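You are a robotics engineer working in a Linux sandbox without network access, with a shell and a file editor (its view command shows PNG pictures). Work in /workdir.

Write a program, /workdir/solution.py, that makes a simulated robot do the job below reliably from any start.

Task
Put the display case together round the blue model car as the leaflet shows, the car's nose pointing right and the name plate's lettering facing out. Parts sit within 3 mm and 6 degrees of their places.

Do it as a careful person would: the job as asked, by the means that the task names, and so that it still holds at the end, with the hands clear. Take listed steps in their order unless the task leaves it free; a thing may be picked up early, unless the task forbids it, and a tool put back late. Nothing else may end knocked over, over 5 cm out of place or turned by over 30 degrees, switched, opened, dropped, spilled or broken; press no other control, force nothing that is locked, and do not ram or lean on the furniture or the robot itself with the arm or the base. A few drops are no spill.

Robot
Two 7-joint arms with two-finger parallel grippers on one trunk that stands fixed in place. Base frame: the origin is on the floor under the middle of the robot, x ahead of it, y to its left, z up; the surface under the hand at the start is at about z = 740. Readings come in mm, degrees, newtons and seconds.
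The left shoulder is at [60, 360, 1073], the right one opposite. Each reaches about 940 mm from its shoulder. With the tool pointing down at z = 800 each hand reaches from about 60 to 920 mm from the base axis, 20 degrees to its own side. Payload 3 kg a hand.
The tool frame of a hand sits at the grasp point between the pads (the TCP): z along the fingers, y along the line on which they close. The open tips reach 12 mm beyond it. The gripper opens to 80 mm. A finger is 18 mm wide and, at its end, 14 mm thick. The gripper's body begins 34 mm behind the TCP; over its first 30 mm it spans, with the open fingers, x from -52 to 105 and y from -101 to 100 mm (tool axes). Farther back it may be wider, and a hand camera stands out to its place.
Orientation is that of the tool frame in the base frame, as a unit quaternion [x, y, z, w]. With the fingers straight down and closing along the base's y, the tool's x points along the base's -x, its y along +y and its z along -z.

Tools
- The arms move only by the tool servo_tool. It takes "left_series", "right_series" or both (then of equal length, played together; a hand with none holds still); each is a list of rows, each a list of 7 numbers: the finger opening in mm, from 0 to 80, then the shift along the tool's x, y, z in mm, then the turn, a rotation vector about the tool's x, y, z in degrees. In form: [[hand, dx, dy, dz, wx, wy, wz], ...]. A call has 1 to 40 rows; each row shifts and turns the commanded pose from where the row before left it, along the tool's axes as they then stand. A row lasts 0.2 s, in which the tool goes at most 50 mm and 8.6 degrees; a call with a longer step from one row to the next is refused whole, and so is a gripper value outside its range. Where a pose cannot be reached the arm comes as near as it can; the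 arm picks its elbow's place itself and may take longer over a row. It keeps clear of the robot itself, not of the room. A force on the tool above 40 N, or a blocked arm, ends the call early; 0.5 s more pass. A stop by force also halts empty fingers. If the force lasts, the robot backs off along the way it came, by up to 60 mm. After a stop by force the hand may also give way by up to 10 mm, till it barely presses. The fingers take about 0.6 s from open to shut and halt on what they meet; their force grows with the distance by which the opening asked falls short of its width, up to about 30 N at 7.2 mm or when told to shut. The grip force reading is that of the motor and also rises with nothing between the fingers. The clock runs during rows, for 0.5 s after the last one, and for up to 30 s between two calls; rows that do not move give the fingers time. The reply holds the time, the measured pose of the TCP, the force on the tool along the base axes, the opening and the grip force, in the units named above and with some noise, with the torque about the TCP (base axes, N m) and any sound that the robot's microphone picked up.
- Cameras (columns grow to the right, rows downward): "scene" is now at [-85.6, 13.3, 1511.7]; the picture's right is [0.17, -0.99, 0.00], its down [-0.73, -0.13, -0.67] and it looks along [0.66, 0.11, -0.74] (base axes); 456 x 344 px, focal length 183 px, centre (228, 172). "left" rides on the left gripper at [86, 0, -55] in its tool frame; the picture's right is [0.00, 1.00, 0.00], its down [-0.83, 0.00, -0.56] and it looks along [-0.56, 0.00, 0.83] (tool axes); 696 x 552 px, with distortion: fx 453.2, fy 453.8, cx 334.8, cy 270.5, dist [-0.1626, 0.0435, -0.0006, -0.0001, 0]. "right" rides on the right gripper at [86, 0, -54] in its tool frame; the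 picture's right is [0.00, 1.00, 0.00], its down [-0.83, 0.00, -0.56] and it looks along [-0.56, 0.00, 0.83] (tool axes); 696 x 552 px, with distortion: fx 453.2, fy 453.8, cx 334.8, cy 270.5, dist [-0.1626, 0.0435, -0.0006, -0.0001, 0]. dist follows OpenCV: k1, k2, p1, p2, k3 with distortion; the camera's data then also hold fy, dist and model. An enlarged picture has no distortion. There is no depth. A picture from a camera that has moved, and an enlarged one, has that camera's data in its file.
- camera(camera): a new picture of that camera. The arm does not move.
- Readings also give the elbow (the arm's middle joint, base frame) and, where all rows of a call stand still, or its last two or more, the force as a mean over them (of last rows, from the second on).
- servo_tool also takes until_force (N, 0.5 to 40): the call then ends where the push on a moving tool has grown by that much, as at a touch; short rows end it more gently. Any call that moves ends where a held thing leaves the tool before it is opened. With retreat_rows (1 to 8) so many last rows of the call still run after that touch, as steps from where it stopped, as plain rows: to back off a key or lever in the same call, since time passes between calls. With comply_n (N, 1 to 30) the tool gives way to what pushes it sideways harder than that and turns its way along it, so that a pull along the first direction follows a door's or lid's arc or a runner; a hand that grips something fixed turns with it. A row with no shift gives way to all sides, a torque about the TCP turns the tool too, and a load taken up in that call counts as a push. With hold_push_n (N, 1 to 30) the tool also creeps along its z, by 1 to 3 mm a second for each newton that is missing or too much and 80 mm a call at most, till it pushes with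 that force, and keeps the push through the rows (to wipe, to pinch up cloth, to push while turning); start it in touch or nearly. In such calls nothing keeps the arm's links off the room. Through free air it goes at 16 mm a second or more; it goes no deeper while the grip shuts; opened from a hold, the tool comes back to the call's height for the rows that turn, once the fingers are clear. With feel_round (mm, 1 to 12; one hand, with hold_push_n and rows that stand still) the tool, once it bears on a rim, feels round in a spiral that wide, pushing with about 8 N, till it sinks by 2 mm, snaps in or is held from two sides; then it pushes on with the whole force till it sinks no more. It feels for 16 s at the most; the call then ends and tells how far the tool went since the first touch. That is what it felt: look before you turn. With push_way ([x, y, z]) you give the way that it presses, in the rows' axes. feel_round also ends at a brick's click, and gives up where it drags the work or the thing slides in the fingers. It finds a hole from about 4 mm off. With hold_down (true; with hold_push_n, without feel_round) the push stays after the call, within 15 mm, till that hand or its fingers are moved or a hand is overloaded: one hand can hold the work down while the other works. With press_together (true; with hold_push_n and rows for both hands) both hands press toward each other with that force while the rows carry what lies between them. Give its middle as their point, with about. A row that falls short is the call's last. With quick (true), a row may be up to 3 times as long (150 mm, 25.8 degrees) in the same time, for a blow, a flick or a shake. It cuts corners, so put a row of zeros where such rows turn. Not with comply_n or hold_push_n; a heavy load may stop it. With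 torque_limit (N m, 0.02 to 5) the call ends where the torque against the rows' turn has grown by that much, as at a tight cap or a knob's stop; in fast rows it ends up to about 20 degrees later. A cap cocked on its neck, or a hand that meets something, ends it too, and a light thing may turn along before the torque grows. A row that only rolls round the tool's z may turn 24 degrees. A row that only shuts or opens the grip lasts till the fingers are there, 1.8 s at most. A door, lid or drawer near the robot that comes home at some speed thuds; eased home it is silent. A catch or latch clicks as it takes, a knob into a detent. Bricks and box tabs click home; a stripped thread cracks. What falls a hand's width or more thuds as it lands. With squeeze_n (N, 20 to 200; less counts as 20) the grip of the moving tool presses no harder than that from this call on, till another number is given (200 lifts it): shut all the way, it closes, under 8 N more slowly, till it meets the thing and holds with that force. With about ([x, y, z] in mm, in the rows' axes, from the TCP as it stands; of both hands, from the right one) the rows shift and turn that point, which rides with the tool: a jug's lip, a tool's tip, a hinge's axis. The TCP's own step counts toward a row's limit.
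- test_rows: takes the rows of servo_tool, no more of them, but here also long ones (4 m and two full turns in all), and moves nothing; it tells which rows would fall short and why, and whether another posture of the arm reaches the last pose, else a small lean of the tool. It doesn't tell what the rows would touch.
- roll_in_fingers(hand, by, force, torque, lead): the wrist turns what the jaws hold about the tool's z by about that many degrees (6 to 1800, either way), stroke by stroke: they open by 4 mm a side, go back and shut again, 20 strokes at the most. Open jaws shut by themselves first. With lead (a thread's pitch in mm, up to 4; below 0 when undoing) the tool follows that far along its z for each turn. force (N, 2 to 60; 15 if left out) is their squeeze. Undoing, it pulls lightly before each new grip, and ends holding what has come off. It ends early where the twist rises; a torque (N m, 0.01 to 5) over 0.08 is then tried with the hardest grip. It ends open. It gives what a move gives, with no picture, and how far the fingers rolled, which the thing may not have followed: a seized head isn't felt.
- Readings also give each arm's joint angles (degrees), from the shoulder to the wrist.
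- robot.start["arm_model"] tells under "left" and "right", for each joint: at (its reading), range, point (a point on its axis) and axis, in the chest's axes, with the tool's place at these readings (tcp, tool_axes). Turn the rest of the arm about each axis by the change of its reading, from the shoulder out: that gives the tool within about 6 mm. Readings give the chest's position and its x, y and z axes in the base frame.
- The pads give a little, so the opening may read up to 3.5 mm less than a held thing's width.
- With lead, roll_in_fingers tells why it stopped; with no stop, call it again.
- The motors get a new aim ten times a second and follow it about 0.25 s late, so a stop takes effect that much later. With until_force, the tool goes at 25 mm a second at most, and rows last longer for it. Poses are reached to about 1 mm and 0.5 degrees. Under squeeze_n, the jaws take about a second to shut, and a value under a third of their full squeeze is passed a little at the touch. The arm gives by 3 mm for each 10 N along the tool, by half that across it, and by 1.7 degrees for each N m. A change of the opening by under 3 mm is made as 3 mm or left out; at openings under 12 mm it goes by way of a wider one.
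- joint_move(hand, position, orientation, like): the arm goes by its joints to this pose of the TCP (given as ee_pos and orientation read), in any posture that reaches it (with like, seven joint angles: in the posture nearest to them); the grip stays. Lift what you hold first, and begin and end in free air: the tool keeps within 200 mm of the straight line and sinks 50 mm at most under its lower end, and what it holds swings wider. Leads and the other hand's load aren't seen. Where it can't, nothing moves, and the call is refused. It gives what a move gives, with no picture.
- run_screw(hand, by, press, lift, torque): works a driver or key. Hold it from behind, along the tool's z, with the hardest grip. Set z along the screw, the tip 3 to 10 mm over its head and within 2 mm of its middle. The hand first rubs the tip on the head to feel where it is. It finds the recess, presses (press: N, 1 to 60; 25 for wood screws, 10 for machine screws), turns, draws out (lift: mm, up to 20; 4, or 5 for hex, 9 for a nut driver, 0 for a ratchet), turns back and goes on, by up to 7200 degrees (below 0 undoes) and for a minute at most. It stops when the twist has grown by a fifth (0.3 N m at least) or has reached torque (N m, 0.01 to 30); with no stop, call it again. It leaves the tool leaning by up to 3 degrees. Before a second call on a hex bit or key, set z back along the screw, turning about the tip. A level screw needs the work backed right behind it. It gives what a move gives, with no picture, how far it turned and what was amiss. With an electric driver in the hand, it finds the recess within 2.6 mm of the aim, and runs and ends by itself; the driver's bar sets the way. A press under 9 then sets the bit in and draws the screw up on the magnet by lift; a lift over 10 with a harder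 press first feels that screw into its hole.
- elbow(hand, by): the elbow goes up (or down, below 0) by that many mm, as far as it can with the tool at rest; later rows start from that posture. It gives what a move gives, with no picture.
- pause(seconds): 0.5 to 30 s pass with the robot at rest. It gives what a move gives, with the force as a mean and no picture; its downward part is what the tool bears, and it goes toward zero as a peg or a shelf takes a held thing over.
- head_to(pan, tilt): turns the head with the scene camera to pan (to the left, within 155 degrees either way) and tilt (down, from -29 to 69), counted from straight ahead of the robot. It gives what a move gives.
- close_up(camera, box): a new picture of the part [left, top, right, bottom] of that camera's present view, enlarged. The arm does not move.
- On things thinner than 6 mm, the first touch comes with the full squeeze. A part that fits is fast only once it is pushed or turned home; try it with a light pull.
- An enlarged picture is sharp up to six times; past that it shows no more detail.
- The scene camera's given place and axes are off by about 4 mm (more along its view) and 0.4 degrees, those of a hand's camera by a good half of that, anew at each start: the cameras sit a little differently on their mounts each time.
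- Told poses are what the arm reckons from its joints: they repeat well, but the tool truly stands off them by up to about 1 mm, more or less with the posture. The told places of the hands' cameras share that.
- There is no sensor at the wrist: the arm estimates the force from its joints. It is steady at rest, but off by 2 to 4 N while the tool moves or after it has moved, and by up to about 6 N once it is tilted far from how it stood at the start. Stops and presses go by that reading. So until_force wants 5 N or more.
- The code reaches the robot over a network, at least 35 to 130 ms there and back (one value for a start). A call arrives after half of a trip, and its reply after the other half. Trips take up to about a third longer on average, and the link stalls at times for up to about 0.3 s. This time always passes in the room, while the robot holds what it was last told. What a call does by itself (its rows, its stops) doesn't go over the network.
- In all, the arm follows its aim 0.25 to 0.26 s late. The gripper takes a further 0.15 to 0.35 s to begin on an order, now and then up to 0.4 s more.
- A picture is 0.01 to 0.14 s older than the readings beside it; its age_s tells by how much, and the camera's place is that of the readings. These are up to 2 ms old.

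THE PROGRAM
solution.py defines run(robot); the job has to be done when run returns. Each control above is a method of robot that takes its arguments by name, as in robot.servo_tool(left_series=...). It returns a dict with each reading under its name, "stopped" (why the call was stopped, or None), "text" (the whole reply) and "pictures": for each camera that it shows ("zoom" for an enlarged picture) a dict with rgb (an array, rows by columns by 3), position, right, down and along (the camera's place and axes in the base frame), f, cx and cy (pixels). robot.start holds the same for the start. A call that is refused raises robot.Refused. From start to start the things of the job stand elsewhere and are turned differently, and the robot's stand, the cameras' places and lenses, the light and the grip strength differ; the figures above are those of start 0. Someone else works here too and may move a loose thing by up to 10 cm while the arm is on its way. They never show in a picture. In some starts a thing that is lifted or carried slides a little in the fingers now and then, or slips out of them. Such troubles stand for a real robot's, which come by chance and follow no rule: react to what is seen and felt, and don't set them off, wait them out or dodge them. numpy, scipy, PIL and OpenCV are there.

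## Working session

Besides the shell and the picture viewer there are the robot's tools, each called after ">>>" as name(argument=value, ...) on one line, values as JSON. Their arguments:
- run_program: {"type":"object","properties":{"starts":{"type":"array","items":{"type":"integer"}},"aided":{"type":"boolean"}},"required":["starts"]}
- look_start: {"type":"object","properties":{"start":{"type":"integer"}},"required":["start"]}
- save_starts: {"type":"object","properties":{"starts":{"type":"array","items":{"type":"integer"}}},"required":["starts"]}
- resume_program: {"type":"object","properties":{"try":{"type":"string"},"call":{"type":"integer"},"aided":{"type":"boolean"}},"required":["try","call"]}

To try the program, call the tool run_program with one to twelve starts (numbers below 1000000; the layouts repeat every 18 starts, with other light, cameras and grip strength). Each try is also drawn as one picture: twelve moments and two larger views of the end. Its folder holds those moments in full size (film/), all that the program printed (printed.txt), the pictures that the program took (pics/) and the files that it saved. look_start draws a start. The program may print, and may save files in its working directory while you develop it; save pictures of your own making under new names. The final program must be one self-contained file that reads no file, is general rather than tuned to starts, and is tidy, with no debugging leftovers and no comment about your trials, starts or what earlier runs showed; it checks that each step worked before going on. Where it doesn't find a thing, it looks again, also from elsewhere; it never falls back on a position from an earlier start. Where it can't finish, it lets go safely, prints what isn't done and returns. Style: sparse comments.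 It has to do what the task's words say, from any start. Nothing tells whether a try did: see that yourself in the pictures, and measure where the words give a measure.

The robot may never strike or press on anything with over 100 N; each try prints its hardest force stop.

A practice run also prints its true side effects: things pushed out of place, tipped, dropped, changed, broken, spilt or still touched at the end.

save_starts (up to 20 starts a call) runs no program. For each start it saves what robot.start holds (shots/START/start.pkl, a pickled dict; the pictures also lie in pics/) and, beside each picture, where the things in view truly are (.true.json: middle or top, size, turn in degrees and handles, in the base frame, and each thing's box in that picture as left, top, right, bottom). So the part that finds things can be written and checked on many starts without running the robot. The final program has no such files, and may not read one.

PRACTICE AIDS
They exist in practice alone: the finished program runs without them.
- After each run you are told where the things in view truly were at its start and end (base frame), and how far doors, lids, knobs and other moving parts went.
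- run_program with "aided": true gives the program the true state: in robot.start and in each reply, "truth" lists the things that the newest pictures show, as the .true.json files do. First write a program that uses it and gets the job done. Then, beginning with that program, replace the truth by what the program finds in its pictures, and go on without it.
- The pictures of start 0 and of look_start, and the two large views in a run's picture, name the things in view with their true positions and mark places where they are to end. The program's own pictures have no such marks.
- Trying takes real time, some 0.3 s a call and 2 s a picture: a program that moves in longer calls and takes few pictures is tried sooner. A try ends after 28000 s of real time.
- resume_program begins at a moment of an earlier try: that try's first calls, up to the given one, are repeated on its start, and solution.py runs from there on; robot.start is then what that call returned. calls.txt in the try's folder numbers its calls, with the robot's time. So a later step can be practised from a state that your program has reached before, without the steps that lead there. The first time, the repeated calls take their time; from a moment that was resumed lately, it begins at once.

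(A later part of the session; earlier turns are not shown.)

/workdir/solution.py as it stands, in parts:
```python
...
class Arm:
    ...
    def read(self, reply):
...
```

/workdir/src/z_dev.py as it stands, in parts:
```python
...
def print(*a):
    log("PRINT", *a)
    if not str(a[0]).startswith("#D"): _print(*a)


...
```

```bash
cd /workdir; sed -n '1,50p' src/b_shapes.py; echo ...; sed -n '/^def hand_shape/,/^def post_shape/p;/^def lid_shape/,$p' src/b_shapes.py; sed -n 1,75p src/f_find.py
```

```text
# ---------------------------------------------------------------- shapes

SIGNS = list(itertools.product((-1, 1), repeat=2))
CORNERS = np.array(list(itertools.product((-1, 1), repeat=3)))


def box(x, y, z):
    """Middle and half sizes of a box; each side is a range or a half size about zero."""
    ends = np.array([(-v, v) if np.isscalar(v) else sorted(v) for v in (x, y, z)], float)
    return np.r_[ends.mean(1), (ends[:, 1] - ends[:, 0]) / 2]


def outline(b, inset=0.0):
    """The edges of a box or a flat rectangle, left short of the corners."""
    lines = set()
    for axis, signs in itertools.product(range(3), SIGNS):
        if b[3 + axis] > inset:
            start = np.insert(np.delete(b[3:], axis) * signs, axis, 0) + b[:3]
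            run = np.eye(3)[axis] * (b[3 + axis] - inset)
            lines.add((tuple(start - run), tuple(start + run)))
    return sorted(lines)


def chain(points):
    return list(zip(points[:-1], points[1:]))


def mirrored(points):
    return chain(np.array(points)) + chain(np.array(points) * (1, -1, 1))


def arc(radius, place, span=180):
    a = np.radians(np.linspace(-span, span, 21))
    return chain(apply(place, radius * np.c_[np.cos(a), np.sin(a), 0 * a]))


def dots(lines, step):
    """Points on the lines, each with its line's direction."""
    out = []
    for a, b in np.array(lines, float):
        n = max(1, round(np.linalg.norm(b - a) / step))
        out += [np.r_[a + (b - a) * (i + 0.5) / n, unit(b - a)] for i in range(n)]
    return np.array(out)


def grid(x, y, z):
    return np.array(list(itertools.product(x, y, z)), float)

...
def hand_shape(width):
    w = width / 2
    boxes = [box(20, 101, (-110, -34)), box((-52, -20), 16, (-84, -44)), box((75, 110), 14, (-81, -46)),
             box((20, 80), 14, (-98, -62)), box(46, 46, (-270, -110))]
    for s in (-1, 1):
        boxes += [box(9, (s * w, s * (w + 14)), (-5, 12)), box(10, (s * (w + 2), s * (w + 20)), (-14, -5)),
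                  box(11, (s * (w + 4), s * (w + 27)), (-34, -14))]
    return Shape(boxes)


def post_shape():
def lid_shape():
    rim = [box(121.3, (61.5 * s, 65.3 * s), (-16.5, -5.5)) for s in (-1, 1)]
    rim += [box((117.5 * s, 121.3 * s), 65.3, (-16.5, -5.5)) for s in (-1, 1)]
    lines = [line for a, b, z in ((121.3, 65.3, -5.5), (117.5, 61.5, -5.5), (121.3, 65.3, -16.5), (117.5, 61.5, -14))
             for line in outline(box(a, b, (z, z)), 3)]
    grips = [Grip(tool(0, 0, 9.5, yaw, lean), 23.5, 46, abs(lean) / 15 + abs(yaw - 90) / 60)
             for yaw in range(0, 180, 30) for lean in (0, 8, -8, 15, -15)]
    return Shape([box(121.5, 65.5, (-16.5, -5.5)), box(12, 12, (-5.5, 16.5))],
                 [dots(lines, 9), dots(arc(10, pose(z=16.5)) + arc(12, pose(z=14.4)), 3)], rim + [box(8, 8, (2, 14))],
                 {"gold": grid((-6, 6), (-6, 6), (12,)), "grey": dots(outline(box(119.4, 63.4, (-7, -7))), 40)[:, :3]},
                 [pose()], [pose(), pose(yaw=180)], grips, sure=0.47)


def plate_shape():
    grips = [Grip(pose(roll=roll) @ tool(x, 0, back, yaw), 18 if roll % 180 else 12, 32, 1 + abs(x) / 20)
             for roll, back in ((0, 5), (180, 5), (90, 7.5), (-90, 7.5)) for x in (0, -22, 22) for yaw in (0, 180)]
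    grips += [Grip(pose(z=up, roll=roll) @ tool(0, 0, back, yaw), 76, 80, 1.5 + (back + up) / 5)
              for roll in np.arange(0, 360, 7.5) for back, up in ((5, 0), (10.5, 0), (7.5, 3), (10, 3)) for yaw in (90, -90)]
    return Shape([box(38, 6, 9)], [dots(outline(box(37.9, 6, 9), 1.2), 2.5)],
                 paint={"gold": grid((-32, -16, 0, 16, 32), (-3, 3), (-5, 5))},
                 rests=[pose(roll=roll) for roll in (0, 90, 180, 270)], grips=grips, sure=0.64)


POST, CAR, LID, PLATE = post_shape(), car_shape(), lid_shape(), plate_shape()
PANES = LONG_PANE, SHORT_PANE = pane_shape(106.6), pane_shape(50.6)
RACKED = POST, LONG_PANE, SHORT_PANE
PLINTH = Shape([box(80, 126, (-22, 0))], [dots(outline(box(80, 126, 0), 3) + outline(box((-35, 55), 100, 0), 3), 4)])

TABLE, BOARD, WALL = -32.0, -22.0, -650.0
TABLE_HEIGHT, ELBOW_ROOM, LEAFLET_SLANT = 740.0, 165.0, 26.6
BOARD_BOX = box((-107, 195), (-370, 350), (TABLE, BOARD))
BENCH = Shape([box((-215, 600), (WALL, 1400), (-72, TABLE)), BOARD_BOX], core=())
HOLDERS = Shape([box((143, 173), (-80, 110), (BOARD, -4))]
                + [box((x - 11, x + 11), (y - 9, y + 9), (BOARD, -4))
                   for xs, ys in (((-37, 105), (-175, -215)), ((112, 180), (145, 185))) for x in xs for y in ys])
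STUDS = Shape([box((-70, -66), (24 * s, 28 * s), (0, 8)) for s in (-1, 1)]
              + [box((10 + 26 * i, 10 + 44 * i), (40 * j, 68 * j), (0, 5)) for i, j in SIGNS],
              [dots([((-68, y, 0.5), (-68, y, 5)) for y in (-28, -24, 24, 28)], 0.5)], ())
ROOM = Shape([box(1500, (WALL - 100, WALL), 1500), box((-100, 500), (560, 1200), (TABLE, 25))], core=())
LEAFLET = Shape([box((0, 80), 330, (0, 300))], core=())
PADS = Shape([box(54, 54, 10)], [dots([line for points in (
    [(9.3, 48.9, -3.6), (9.3, 48.9, 8.3)], [(9.3, 41.5, 9.3), (9.3, 52, 9.3)], [(8, 49, -4.6), (-9, 48.9, -4.6)],
    [(-10, 41.5, -4.6), (-10, 48, -4.6)], [(9.3, 53.75, -3.6), (9.3, 53.75, 7.8)], [(-10, 40.4, -4), (-10, 40.4, 0.4)])
    for line in mirrored(points)], 0.7)], ())


# ---------------------------------------------------------------- finding things


Earlier = collections.namedtuple("Earlier", "arm place view poses")


class Scout(Cell):
    def survey(self):
        """Finds the kit from afar, then from close by with both hand cameras."""
        self.lay_out(self.find_kit())
        views = [self.measure_plinth(arm) for arm in self.arms]
        for part in self.parts:
            if part.shape in RACKED:
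                part.pose = self.kit @ part.home
        foot = find_leaflet(views, self.kit)
        if foot is not None:
            self.leaflet.pose = self.kit @ foot @ pose(-8, pitch=LEAFLET_SLANT)

    def find_kit(self):
        score, kit = find_board(View(self.robot.start["pictures"]["scene"]))
        for pan, tilt in ((0, 50), (30, 45), (-30, 45), (0, 35)):
            if score < 0.4:
                self.robot.head_to(pan=pan, tilt=tilt)
                score, kit = find_board(View(self.robot.camera(camera="scene")["pictures"]["scene"]))
        if score < 0.4:
            raise Failure("the project board was not found")
        return kit

    def measure_plinth(self, arm):
        """Finds how the camera sits on the hand, by the fingers that it sees, and where the plinth is."""
        for x, y, z, yaw in ((-45, 60, 175, -20), (-60, 0, 220, 0), (-40, 40, 150, -45)):
            self.travel(arm, self.kit @ tool(x, y * arm.side, z, yaw * arm.side))
            view = self.look(arm)
            bare, first, pads = copy.copy(view), copy.copy(arm.eye), Thing(PADS, arm.pose)
            bare.hands, bare.blockers, first.pose = [], [], view.told
            fingers = Fit([(first, pads), (bare, pads)], lambda v: [inv(view.told @ twist(v)) @ arm.pose] * 2,
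                          (2, 2, 4, 0.1, 0.1, 0.15))
            view.pose = view.told @ twist(fingers.x)
            fit = locate(self.plinth, [view], (12, 10, 3, 0.1, 0.1, 2), starts=80)
            log("plinth", arm.name, fingers.matches, fingers.x, fit.match, fit.x)  #D
            if fingers.match > 0.45 and fit.match > 0.45:
                break
        else:
            raise Failure("the plinth was not found")
        felt = apply(fit.pose, grid(np.linspace(-5, 25, 6), np.linspace(-90, 90, 30), (0,)))
        colour = np.median(view.sample(view.pixels(felt)[None])[0], 0)
        arm.mount, arm.camera = twist(fingers.x), inv(arm.pose) @ view.pose
        arm.white = view.white = colour / colour[1]
        share = 1 if arm is self.arms[0] else 0.5
        self.lay_out(self.kit @ pose(*fit.x[:3] * share, fit.x[5] * share))
        return view

    def laid_flat(self, part, place, view):
        """The ways in which the part can lie level on the bench so that it shows at about that place."""
        for level in part.shape.levelled(place):
            z = self.floor(place[None, :3, 3])[0] - part.at(level).heights()[0]
            yield shifted(level, view.ground(view.pixels(place[None, :3, 3]), z)[0])

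    def overlook(self, arm, start, end):
        """Pictures of the ground that a part is to be carried over, to find it by if it falls."""
        self.park(arm.other)
        pictures, span = [], np.linspace(-100, 100, 7)
        for share in (0.7, 0.35, 0.1):
            area = (start + share * (end - start))[:3, 3] + grid(span, span, (0,))
            area[:, 2] = self.floor(area) + 3
            with contextlib.suppress(Trouble):
                self.visit(area, 310, [arm], [earlier.view for earlier in pictures])
                pictures.append(Earlier(arm, arm.aim, self.anchored(arm), {part: part.pose for part in self.parts}))
        return pictures

    def in_picture(self, earlier, place):
        return earlier.view.inside(earlier.view.pixels(at_height(place, self.kit[2, 3])[:3, 3]), 70)
```

```bash
cd /workdir; cat src/d_search.py; sed -n 76,93p src/c_vision.py; sed -n 284,310p src/g_build.py
```

```text
# ---------------------------------------------------------------- search


def find_board(view):
    """Kit frame and score from the green board with the plinth on it, seen from afar."""
    red, green, blue = np.moveaxis(view.rgb + 10, 2, 0)
    tint = np.clip((np.log(green / np.sqrt(red * blue)) - 0.15) / 0.15, -1, 1) * (green > red)
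    tint = np.where(green > red, tint, -1).astype(np.float32)
    cells = grid(np.arange(0, 1300, 5), np.arange(-1000, 1000, 5), (0,)).reshape(260, 400, 3)
    x, y = np.meshgrid(np.arange(-260, 261, 5), np.arange(-430, 431, 5), indexing="ij")
    best = (-1.0, None)
    maps = []
    for z in (BOARD, 0):
        pixels = view.pixels(cells + (0, 0, TABLE_HEIGHT - TABLE + z))
        maps.append((view.sample(pixels, tint) * view.inside(pixels)).astype(np.float32))
    for yaw in range(-30, 31, 2):
        local = apply(pose(yaw=-yaw), np.stack([x, y, 0 * x], -1))
        out = (abs(local - BOARD_BOX[:3]) - BOARD_BOX[3:])[..., :2].max(-1)
        off = (abs(local[..., :2]) - (80, 126)).max(-1)
        board = 1.0 * ((out < 0) & (off > 25)) - 2.0 * ((out > 0) & (out < 30))
        plinth = -3.0 * (off < 0)
        score = sum(cv2.matchTemplate(m, t.astype(np.float32), cv2.TM_CCORR) for m, t in zip(maps, (board, plinth)))
        i, j = np.unravel_index(score.argmax(), score.shape)
        value = score[i, j] / (abs(board).sum() + abs(plinth).sum())
        if value > best[0]:
            best = (value, pose(5.0 * i + 260, 5.0 * j - 570, TABLE_HEIGHT - TABLE, yaw))
    return best


def find_leaflet(views, kit):
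    """The line along which the leaflet stands on the table, as a pose in the kit frame, or None."""
    cells = grid(np.arange(200, 340, 2), np.arange(-250, 251, 5), (TABLE,))
    points, wood = apply(kit, cells), np.zeros(len(cells))
    for view in views:
        red, _, blue = np.log(view.sample(view.pixels(points)[None])[0] / view.white + 8).T
        wood += view.shows(points) * (2 * ramp(red - blue, 0.15, 0.35) - 1)

    def score(line):
        behind = apply(inv(line), cells)[:, 0]
        return (wood * np.sign(-behind) * (abs(behind) < 16)).sum()

    line = max((pose(x, 0, TABLE, yaw) for x in range(220, 320, 2) for yaw in range(-16, 17)), key=score)
    return line if score(line) > 250 else None


def ramp(value, start, end):
    return np.clip((value - start) / (end - start), 0, 1).astype(np.float32)


def tints(view):
    """How much each pixel looks like each paint."""
    rgb = np.log(view.rgb / view.white + 8)
    red, blue = rgb[..., 0] - rgb[..., 1], rgb[..., 2] - rgb[..., 1]
    around = cv2.medianBlur(np.clip(rgb[..., 2] * 45, 0, 255).astype(np.uint8), 21) / 45
    return {"blue": ramp(blue - red / 2, 0.3, 0.5),
            "gold": ramp(blue, -0.5, -0.75) * ramp(red, -0.35, -0.25),
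            "cyan": ramp(rgb[..., 2] - around, 0.05, 0.2) * ramp(blue, -0.14, -0.06) * ramp(red, 0.06, 0),
            "grey": ramp(red, -0.28, -0.18) * ramp(red - blue, 0.28, 0.18) * ramp(blue, 0.25, 0.15)}


class Search:
    """Finds a thing of unknown pose by its edges and paint in one view."""

    def __init__(self, view, shape):
        self.view, self.shape, self.rng = view, shape, np.random.default_rng(0)
        image = np.log(view.rgb + 30)
        dx, dy = (cv2.Sobel(image, cv2.CV_32F, *d, ksize=3) for d in ((1, 0), (0, 1)))
        self.edges = cv2.Canny(*((1000 * d).astype(np.int16) for d in (dx, dy)), 130, 300, L2gradient=True) > 0
        twice = [cv2.GaussianBlur(v.sum(2), (0, 0), 1.2) for v in (2 * dx * dy, dx * dx - dy * dy)]
        self.angle = np.arctan2(*twice) / 2 + np.pi / 2
        self.distance = np.array([cv2.distanceTransform(
            (~self.edges | (abs(np.sin(self.angle - k * np.pi / 12)) > 0.24)).astype(np.uint8), cv2.DIST_L2, 3)
            for k in range(12)])
        self.tints = tints(view)
        self.open = view.depths(view.hands, 8) == FAR

    def lookup(self, poses, points):
        pixels = self.view.project(points @ poses[:, :3, :3].transpose(0, 2, 1) + poses[:, None, :3, 3])
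        u, v = np.moveaxis(np.clip(pixels + 0.5, 0, self.view.size - 1).astype(int), -1, 0)
        return pixels, v, u, self.view.inside(pixels) & self.open[v, u]

    def painted(self, poses):
        """Share of the paint that shows where the poses want it."""
        shares = []
        for name, points in self.shape.paint.items():
            _, v, u, seen = self.lookup(inv(self.view.pose) @ poses, points)
            shares.append((self.tints[name][v, u] * seen).sum(1) / np.maximum(seen.sum(1), len(points) / 2))
        return np.mean(shares, 0)

    def score(self, poses, edges, blur):
        local = inv(self.view.pose) @ poses
        pixels, v, u, seen = self.lookup(local, edges[:, :3])
        run = self.lookup(local, edges[:, :3] + edges[:, 3:])[0] - pixels
        way = np.round(np.arctan2(run[..., 1], run[..., 0]) * 12 / np.pi).astype(int) % 12
        near = 1 / (1 + (self.distance[way, v, u] / blur) ** 2)
        return np.where(seen, near, 0.25).mean(1) + 0.5 * self.painted(poses)

    def seeds(self, rest, edges, floor, count):
        """Poses that lay a level edge of the resting shape along an edge in the picture."""
        name = list(self.shape.paint)[-1]
        v, u = np.nonzero(self.edges & self.open & (cv2.blur(self.tints[name], (7, 7)) > 0.12))
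        level = edges[abs(edges[:, 3:] @ rest[2, :3]) < 0.3]
        if len(u) < 10:
            return np.zeros((0, 4, 4))
        i = self.rng.integers(len(u), size=count)
        pixels, angle = np.c_[u[i], v[i]], self.angle[v[i], u[i]]
        picked = level[self.rng.integers(len(level), size=count)]
        point, way = picked[:, :3] @ rest[:3, :3].T, picked[:, 3:] @ rest[:3, :3].T
        height = point[:, 2:] - apply(rest, self.shape.corners)[:, 2].min()
        z = floor(self.view.ground(pixels, floor(self.view.pose[None, :3, 3]) + height))[:, None] + height
        at = self.view.ground(pixels, z)
        run = self.view.ground(pixels + np.c_[np.cos(angle), np.sin(angle)], z) - at
        yaw = np.arctan2(run[:, 1], run[:, 0]) - np.arctan2(way[:, 1], way[:, 0]) + np.pi * (np.arange(count) % 2)
        turn = Rotation.from_rotvec(np.outer(yaw, (0, 0, 1))).as_matrix()
        poses = np.tile(np.eye(4), (count, 1, 1))
        poses[:, :3, :3], poses[:, :3, 3] = turn @ rest[:3, :3], at - (turn @ point[..., None])[..., 0]
        return poses

    def shaken(self, poses, size):
        out, n = poses.copy(), len(poses)
        size = size * self.rng.random((n, 1))
        turn = self.rng.standard_normal((n, 3)) * size * 1.5 / self.shape.radius
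        out[:, :3, :3] = Rotation.from_rotvec(turn).as_matrix() @ poses[:, :3, :3]
        out[:, :3, 3] += size * (self.rng.standard_normal((n, 3)) * (1, 1, 0)
                                 + self.rng.standard_normal((n, 1)) * unit(poses[:, :3, 3] - self.view.pose[:3, 3]))
        return out

    def candidates(self, floor, count=12000):
        found = []
        for rest in self.shape.rests:
            points = apply(rest, self.shape.edges[:, :3])
            edges = self.shape.edges[Thing(self.shape, rest).pierced(
                points + (0, 0, 300), np.tile((0.0, 0.0, -300.0), (len(points), 1)), self.shape.core) > 1]
            edges = edges[self.rng.permutation(len(edges))[:70]]
            poses = self.seeds(rest, edges, floor, count)
            if not len(poses):
                continue
            poses = poses[np.argsort(-self.score(poses, edges[:35], 5))[:150]]
            for keep, size, blur in zip((150, 100, 60, 40, 30, 20, 20, 20), np.geomspace(10, 2, 8), np.geomspace(5, 2, 8)):
                tries = self.shaken(poses.repeat(1200 // len(poses), 0), size).reshape(len(poses), -1, 4, 4)
                tries[:, 0] = poses
                scores = self.score(tries.reshape(-1, 4, 4), edges, blur).reshape(len(poses), -1)
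                order = np.argsort(-scores.max(1))[:keep]
                poses, best = tries[order, scores.argmax(1)[order]], scores.max(1)[order]
            found += zip(best, poses)
        return distinct([place for _, place in sorted(found, key=lambda pair: -pair[0])], self.shape)[:6]


class Trace:
    """Finds a thing by covering what has changed in several views with its silhouette.

    Each view tells where the thing was before and which others have moved since; these are left out of account.
    """

    def __init__(self, views, solid, floor):
        self.views, self.shape, self.floor, self.rng = views, views[0].old.shape, floor, np.random.default_rng(0)
        self.signs, self.depths = [], [view.depths(solid) for view in views]
        for view in views:
            hue, light = np.ptp(view.ratio, axis=2), abs(view.ratio).max(2)
            new = np.maximum(ramp(hue - 0.3 * light, 0.015, 0.05), ramp(view.ratio.max(2), 0.3, 0.5))
            same = ramp(light, 0.05, 0.02) * ramp(view.leeway, 0.16, 0.06)
            was, masked = (cv2.blur(1.0 * (view.depths(things) < FAR), (5, 5)) for things in ([view.old], view.moved + view.hands))
            self.signs.append(np.where(was > 0.99, same - 0.1 * new, (new - same) * (was < 0.01)) * (masked < 0.01))
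        self.guesses = self.candidates(views[0].old.pose)

    def score(self, poses, count, blur):
        """The area in the pictures that speaks for each pose less that which speaks against it, and all its area."""
        faces = self.shape.skin(count)
        points = faces[:, :3] @ poses[:, :3, :3].transpose(0, 2, 1) + poses[:, None, :3, 3]
        normals = faces[:, 3:] @ poses[:, :3, :3].transpose(0, 2, 1)
        above = points[..., 2] - self.floor(points.reshape(-1, 3)).reshape(points.shape[:2])
        unlikely = np.maximum(-above - 2, 0).mean(1) / 2 + np.maximum(above.min(1) - 30, 0) / 200
        total, whole = -unlikely * abs(faces[:, 3:]).sum(), 0
        for view, signs, depth in zip(self.views, self.signs, self.depths):
            rays, pixels = points - view.pose[:3, 3], view.pixels(points)
            area = np.maximum(-(normals * rays).sum(2), 0) * view.focal.prod() / np.maximum(rays @ view.pose[:3, 2], 50) ** 3
            area *= view.inside(pixels) & (np.linalg.norm(rays, axis=2) < view.sample(pixels, depth) + 6)
            total += (area * view.sample(pixels, cv2.GaussianBlur(signs, (0, 0), blur))).sum(1)
            whole += area.sum(1)
        return total, whole

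    def support(self, place):
        """From 1 where the pictures bear the place out to -1 where they rule it out."""
        total, whole = self.score(place[None], 80, 1.5)
        return max(total[0] / (whole[0] + 300), -1)

    def seeds(self, view, signs, count):
        """Poses that put a point of the shape, resting or tilted, on a changed pixel."""
        v, u = np.nonzero(cv2.blur(signs, (5, 5)) > 0.5)
        if not len(u):
            return []
        heights = self.floor(view.pose[None, :3, 3]) - 10 + 90 * self.rng.random((count, 1)) ** 2
        points = view.ground(np.c_[u, v][self.rng.integers(len(u), size=count)], heights)
        turns = (Rotation.from_rotvec(self.rng.random((count, 1)) * (0, 0, 2 * np.pi))
                 * Rotation.from_rotvec(self.rng.standard_normal((count, 3)) * self.rng.random((count, 1)) ** 2))
        poses = np.array(self.shape.rests)[self.rng.integers(len(self.shape.rests), size=count)]
        poses[:, :3, :3] = turns.as_matrix() @ poses[:, :3, :3]
        inner = self.rng.uniform(-0.6, 0.6, (count, 3, 1)) * self.shape.boxes[0, 3:, None]
        poses[:, :3, 3] = points - (poses[:, :3, :3] @ inner)[..., 0]
        return list(poses)

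    def shaken(self, poses, size):
        out, n, half = poses.copy(), len(poses), self.shape.boxes[0, 3:]
        steps = size * self.rng.standard_normal((n, 6)) * self.rng.random((n, 1)) * (self.rng.random((n, 6)) < 0.6)
        out[:, :3, :3] = poses[:, :3, :3] @ Rotation.from_rotvec(steps[:, 3:] / np.sqrt(half @ half - half ** 2)).as_matrix()
        out[:, :3, 3] += steps[:, :3]
        return out

    def candidates(self, old):
        poses = np.array(sum(map(self.seeds, self.views, self.signs, itertools.repeat(4000)), [old]))
        poses = poses[np.argsort(-self.score(poses, 15, 6)[0])[:200]]
        for left in np.linspace(1, 0, 24):
            tries = self.shaken(poses.repeat(1200 // len(poses), 0), 2 * 8 ** left).reshape(len(poses), -1, 4, 4)
            tries[:, 0] = poses
            scores = self.score(tries.reshape(-1, 4, 4), 25 if left > 0.5 else 80, 1.5 * 4 ** left)[0].reshape(len(poses), -1)
            order = np.argsort(-scores.max(1))[:int(12 * 16 ** left)]
            poses = tries[order, scores.argmax(1)[order]]
        return distinct(poses, self.shape)[:4]


def distinct(places, shape, limits=(10, 15)):
    kept, turns = [], LONG_PANE.turns if shape is PLATE else shape.turns
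    for place in places:
        if all(np.any(np.array(apart(place @ turn, other)) > limits) for other in kept for turn in turns):
            kept.append(place)
    return kept


def plate_evidence(views, place):
    """Above zero where the views bear out lettering on the plate's front and holes in its foot."""
    def brightness(view, normal, points):
        points, normal = apply(place, points), place[:3, :3] @ normal
        if unit(view.pose[:3, 3] - points.mean(0)) @ normal > 0.35 and view.shows(points, own).mean() > 0.9:
            return np.log(view.sample(view.pixels(points)[None])[0, :, :2].mean(1) + 15)

    own = Thing(PLATE, place)
    own.original = next((thing for thing in views[0].blockers if thing.shape is PLATE), own)
    total = 0.0
    for side in (-1, 1):
        letters, holes = [], []
        for view in views:
            face = brightness(view, (0, side, 0), grid(np.arange(-22, 22), (6.1 * side,), (-2, 0, 2)))
            if face is not None:
                letters.append(abs(np.diff(face.reshape(-1, 3).mean(1))).mean())
            face = brightness(view, (0, 0, side), grid(np.r_[-33:-18, 19:34], (-1, 0, 1), (9.1 * side,)))
            if face is not None:
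                ends = face.reshape(2, 15, 3).mean(2)
                holes.append((ends[:, [0, 1, -2, -1]].mean(1) - ends[:, 4:11].min(1)).min())
        for values, limit in ((letters, 0.07), (holes, 0.18)):
            total -= side * np.clip(max(values) / limit - 1, -1, 1) if values else 0
    return total
    def since(self, earlier, z):
        """A view of only what differs from an earlier one from the same place, of things at about height z."""
        earlier, view = copy.copy(earlier), copy.copy(self)
        earlier.pose = self.pose @ inv(self.told) @ earlier.told
        pixels = self.lattice(8)
        rays = self.rays(pixels)
        points = self.pose[:3, 3] + rays * (z - self.pose[2, 3]) / np.minimum(rays[:, 2:], -0.3)
        flow = self.enlarged(earlier.pixels(points).reshape(pixels.shape) - pixels)
        old, new = np.log(earlier.sample(self.lattice(1) + flow) + 12), np.log(self.rgb + 12)
        gain = np.median(new - old)
        old, new = (np.minimum(image, np.log(255) + min(gain, 0)).astype(np.float32) for image in (old + gain, new))
        low, high = cv2.erode(old, None), cv2.dilate(old, None)
        view.ratio, view.leeway = new - np.clip(new, low, high), (high - low).min(2)
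        view.rgb = np.clip(128 + 300 * view.ratio, 0, 255)
        return view

    def crossings(self, pixels, normals, reach, most=5):
        """Offsets and weights of the clearest edges that cross each normal within reach."""
    def presses(self, part):
        """Hands and poses in which the shut fingertips bear on the top of the part."""
        half = part.shape.boxes[0, 3:]
        tilts = [np.zeros(3)] + [apply(pose(yaw=yaw), (tilt, 0, 0)) for tilt in (15, 30) for yaw in range(0, 360, 45)]
        for tilt, share, yaw, arm in itertools.product(tilts, (0, 0.6, -0.6), range(0, 360, 30), self.arms):
            above = apply(part.pose, share * half * (half == half.max())) + (0, 0, 200)
            spot = above - (0, 0, min(part.pierced(above, np.array([0, 0, -1.0]), part.shape.boxes), 200))
            place = twist(np.r_[spot, tilt]) @ tool(yaw=yaw)
            place = place @ pose(*np.clip(place[2, :3] * 10, -1, 1) * (8, 13, 12))
            if self.allowed(arm, raised(place, 60)) and self.room(arm, place, 0, part) > 1:
                yield arm, place

    def nudge(self, part):
        """Draws a part that no grip fits toward the open with the shut fingertips."""
        others = [thing for thing in self.things(part) if thing is not self.bench]

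        def steps(press, way):
            arm, place = press
            hands = (arm.body(raised(motion @ place, min(0, end[2, 3] - part.pose[2, 3])), 0) for motion, end in way)
            return len(list(itertools.takewhile(lambda hand: self.allowed(arm, hand.pose) and hand.gap(self.bench) > 1
                                                and min(map(hand.gap, others)) > margin, hands)))

        presses = list(self.presses(part))
        for margin in (4, 1):
            slide = self.escape(part, lambda way: any(steps(press, way) == len(way) for press in presses))
            if slide:
                break
```

```bash
cd /workdir; cp -r src tmp/src_053; grep -n '' src/[a-y]_*.py | grep -v '#D$' | awk -F: '{l=$0; sub(/^[^:]*:[^:]*:/,"",l); if (length(l)>120) print $1":"$2":"l}' | sed 's/^src\///'; python - <<'E'
import ast
t=ast.parse(open('/workdir/solution.py').read())
st={n.attr for n in ast.walk(t) if isinstance(n,ast.Attribute) and isinstance(n.ctx,ast.Store)}
ld={n.attr for n in ast.walk(t) if isinstance(n,ast.Attribute) and isinstance(n.ctx,ast.Load)}
print(st-ld)
fs={n.name for n in ast.walk(t) if isinstance(n,ast.FunctionDef)}
print(fs-ld-{n.id for n in ast.walk(t) if isinstance(n,ast.Name)})
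E
```

```text
b_shapes.py:55:    turns leave it looking the same, rough is how far its edges may be off, and sure is the match that shows it is there.
b_shapes.py:64:        self.paint, self.rests, self.turns, self.opaque, self.rough, self.sure = paint, rests, turns, opaque, rough, sure
b_shapes.py:165:              for z, leans in ((27, (45, 60, 75, 90, 102, 115, 130)), (3, (60, 75, 90, 115))) for lean in leans for side in (1, -1)
b_shapes.py:180:    grips += [Grip(tool(x, 0, 22, 0, lean) @ pose(roll=-skew), 3, 14 + 0.7 * abs(skew), 1.5 + abs(x) / 25 + abs(skew) / 8, skew)
b_shapes.py:183:    grips += [Grip(pose(roll=90 + roll) @ pose(x, pitch=-lean) @ tool(z=back - abs(roll) / 2), 68 - abs(roll) / 6, opening,
b_shapes.py:185:              for x in (0, 35, -35, 65, -65, 95, -95) if abs(x) < half for opening in (80, 75) for roll in (0, 8, -8, 16, -16)
b_shapes.py:206:    grips += [Grip(pose(-4, 0, 2, roll=roll) @ tool(0, 0, 14, yaw), 44, 70, 5) for roll in (90, -90) for yaw in (0, 180)]
b_shapes.py:232:              for roll in np.arange(0, 360, 7.5) for back, up in ((5, 0), (10.5, 0), (7.5, 3), (10, 3)) for yaw in (90, -90)]
c_vision.py:139:            reach = np.clip(2.5 * np.median(np.linalg.norm(slope, axis=1)), 5, 40) if starts > 1 else 3 * np.median(blur) + 1
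d_search.py:141:            for keep, size, blur in zip((150, 100, 60, 40, 30, 20, 20, 20), np.geomspace(10, 2, 8), np.geomspace(5, 2, 8)):
d_search.py:164:            was, masked = (cv2.blur(1.0 * (view.depths(things) < FAR), (5, 5)) for things in ([view.old], view.moved + view.hands))
d_search.py:178:            area = np.maximum(-(normals * rays).sum(2), 0) * view.focal.prod() / np.maximum(rays @ view.pose[:3, 2], 50) ** 3
d_search.py:207:        out[:, :3, :3] = poses[:, :3, :3] @ Rotation.from_rotvec(steps[:, 3:] / np.sqrt(half @ half - half ** 2)).as_matrix()
d_search.py:217:            scores = self.score(tries.reshape(-1, 4, 4), 25 if left > 0.5 else 80, 1.5 * 4 ** left)[0].reshape(len(poses), -1)
e_cell.py:39:        return self.kit[2, 3] + np.select([thing.covers(level, (0, 0, 1)) for thing in (self.plinth, self.bench)], (0, BOARD), TABLE)
e_cell.py:62:        mine, theirs = (np.linspace(a.shoulder, a.wrist(m), 15)[:, :2] for a, m in ((arm, place), (arm.other, other_place)))
e_cell.py:118:                if clear([start, leave, up], min(1, self.room(arm, start, width) - 1)) and clear([over, enter, target], 0):
e_cell.py:159:            return all(self.follow(arm, [m]) for m in (targets if targets[1:] else [way[(len(way) - 1) // 2]] + targets))
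e_cell.py:190:        """A look, enlarged at the given points, that also sets the arm's reckoning right by the plinth and its posts."""
f_find.py:88:        solid = [self.plinth, self.holders] + [other for other in others if other.pose is not None and other.shape.opaque]
f_find.py:113:            fits = [(free, 0.0)] + [(locate(part.model(flat), views, (3, 3, 0.8, 0.1, 0.1, 3), pose(*flat[:3, 3]), 10), 0.06)
g_build.py:60:                gap = min(arm.body(at @ pose(z=-back), other.opening + 14).gap(hand) for back in (0, 30, 60) for hand in giver)
g_build.py:63:                    best = min(best, Hold(other.cost + onward + 30 / gap + abs(at[2, 2]), arm.other, other, place), key=COST)
g_build.py:75:                turn = min(np.degrees(np.arccos(np.clip((np.trace((place @ t)[:3, :3].T @ goal[:3, :3]) - 1) / 2, -1, 1)))
g_build.py:85:                    and self.plinth.gap(lifted) > 25 and all(lifted.gap(t) > 18 for t in self.things(part) if t is not self.bench)):
g_build.py:89:        """A spot in reach from which the part can go on, at once or by way of a second one; else a new spot, or None."""
g_build.py:99:        seconds = [self.site(part, spot) for spot in itertools.islice(filter(good, self.spots(part)), 0, 150, 3) if fresh]
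g_build.py:137:        for back, sigma in ((24, (play, play, play / 2 + 0.7, tilt, tilt, play / 2)), (0, (1, 1, 1, min(tilt, 1.5), min(tilt, 1.5), 1))):
g_build.py:141:            if fit.matches[-1] >= part.shape.sure - 0.04 * min(part.doubts, 2) and np.all(np.array(apart(fit.pose, hold.place)) < (5 + play, 7 + tilt)):
g_build.py:188:            self.take(part, hold, self.seize(part, hold, 1.5 if racked else 3, 0.3 if abs(part.pose[2, :3]).max() > 0.9999 else 1.5))
g_build.py:273:            if (free > 12 and not np.ptp(floor) or ground == np.inf) and all(max(apart(end.pose, place)) > 25 for place in tested):
g_build.py:281:                heapq.heappush(queue, (cost + toll * length, tuple(np.add(cell, move).tolist()), len(seen), ground, way))
g_build.py:375:            return max([fit] + [fitted(*way, slack) for way in itertools.product(sinks, swings)], key=lambda fit: fit.score)
g_build.py:490:        part.pose, part.doubts, part.misses = place if final or part.shape in RACKED else self.settled(part, place), 0, 0
g_build.py:598:    long_panes = [Part("long pane", LONG_PANE, pose(x, 0, 34, 90), 69, pose(33, y, 12)) for x, y in ((64, -175), (-44, -215))]
g_build.py:599:    short_panes = [Part("short pane", SHORT_PANE, pose(10, y, 34), 69, pose(145, home, 12)) for y, home in ((-110, 145), (110, 185))]
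{'elbow', 'force'}
set()
```

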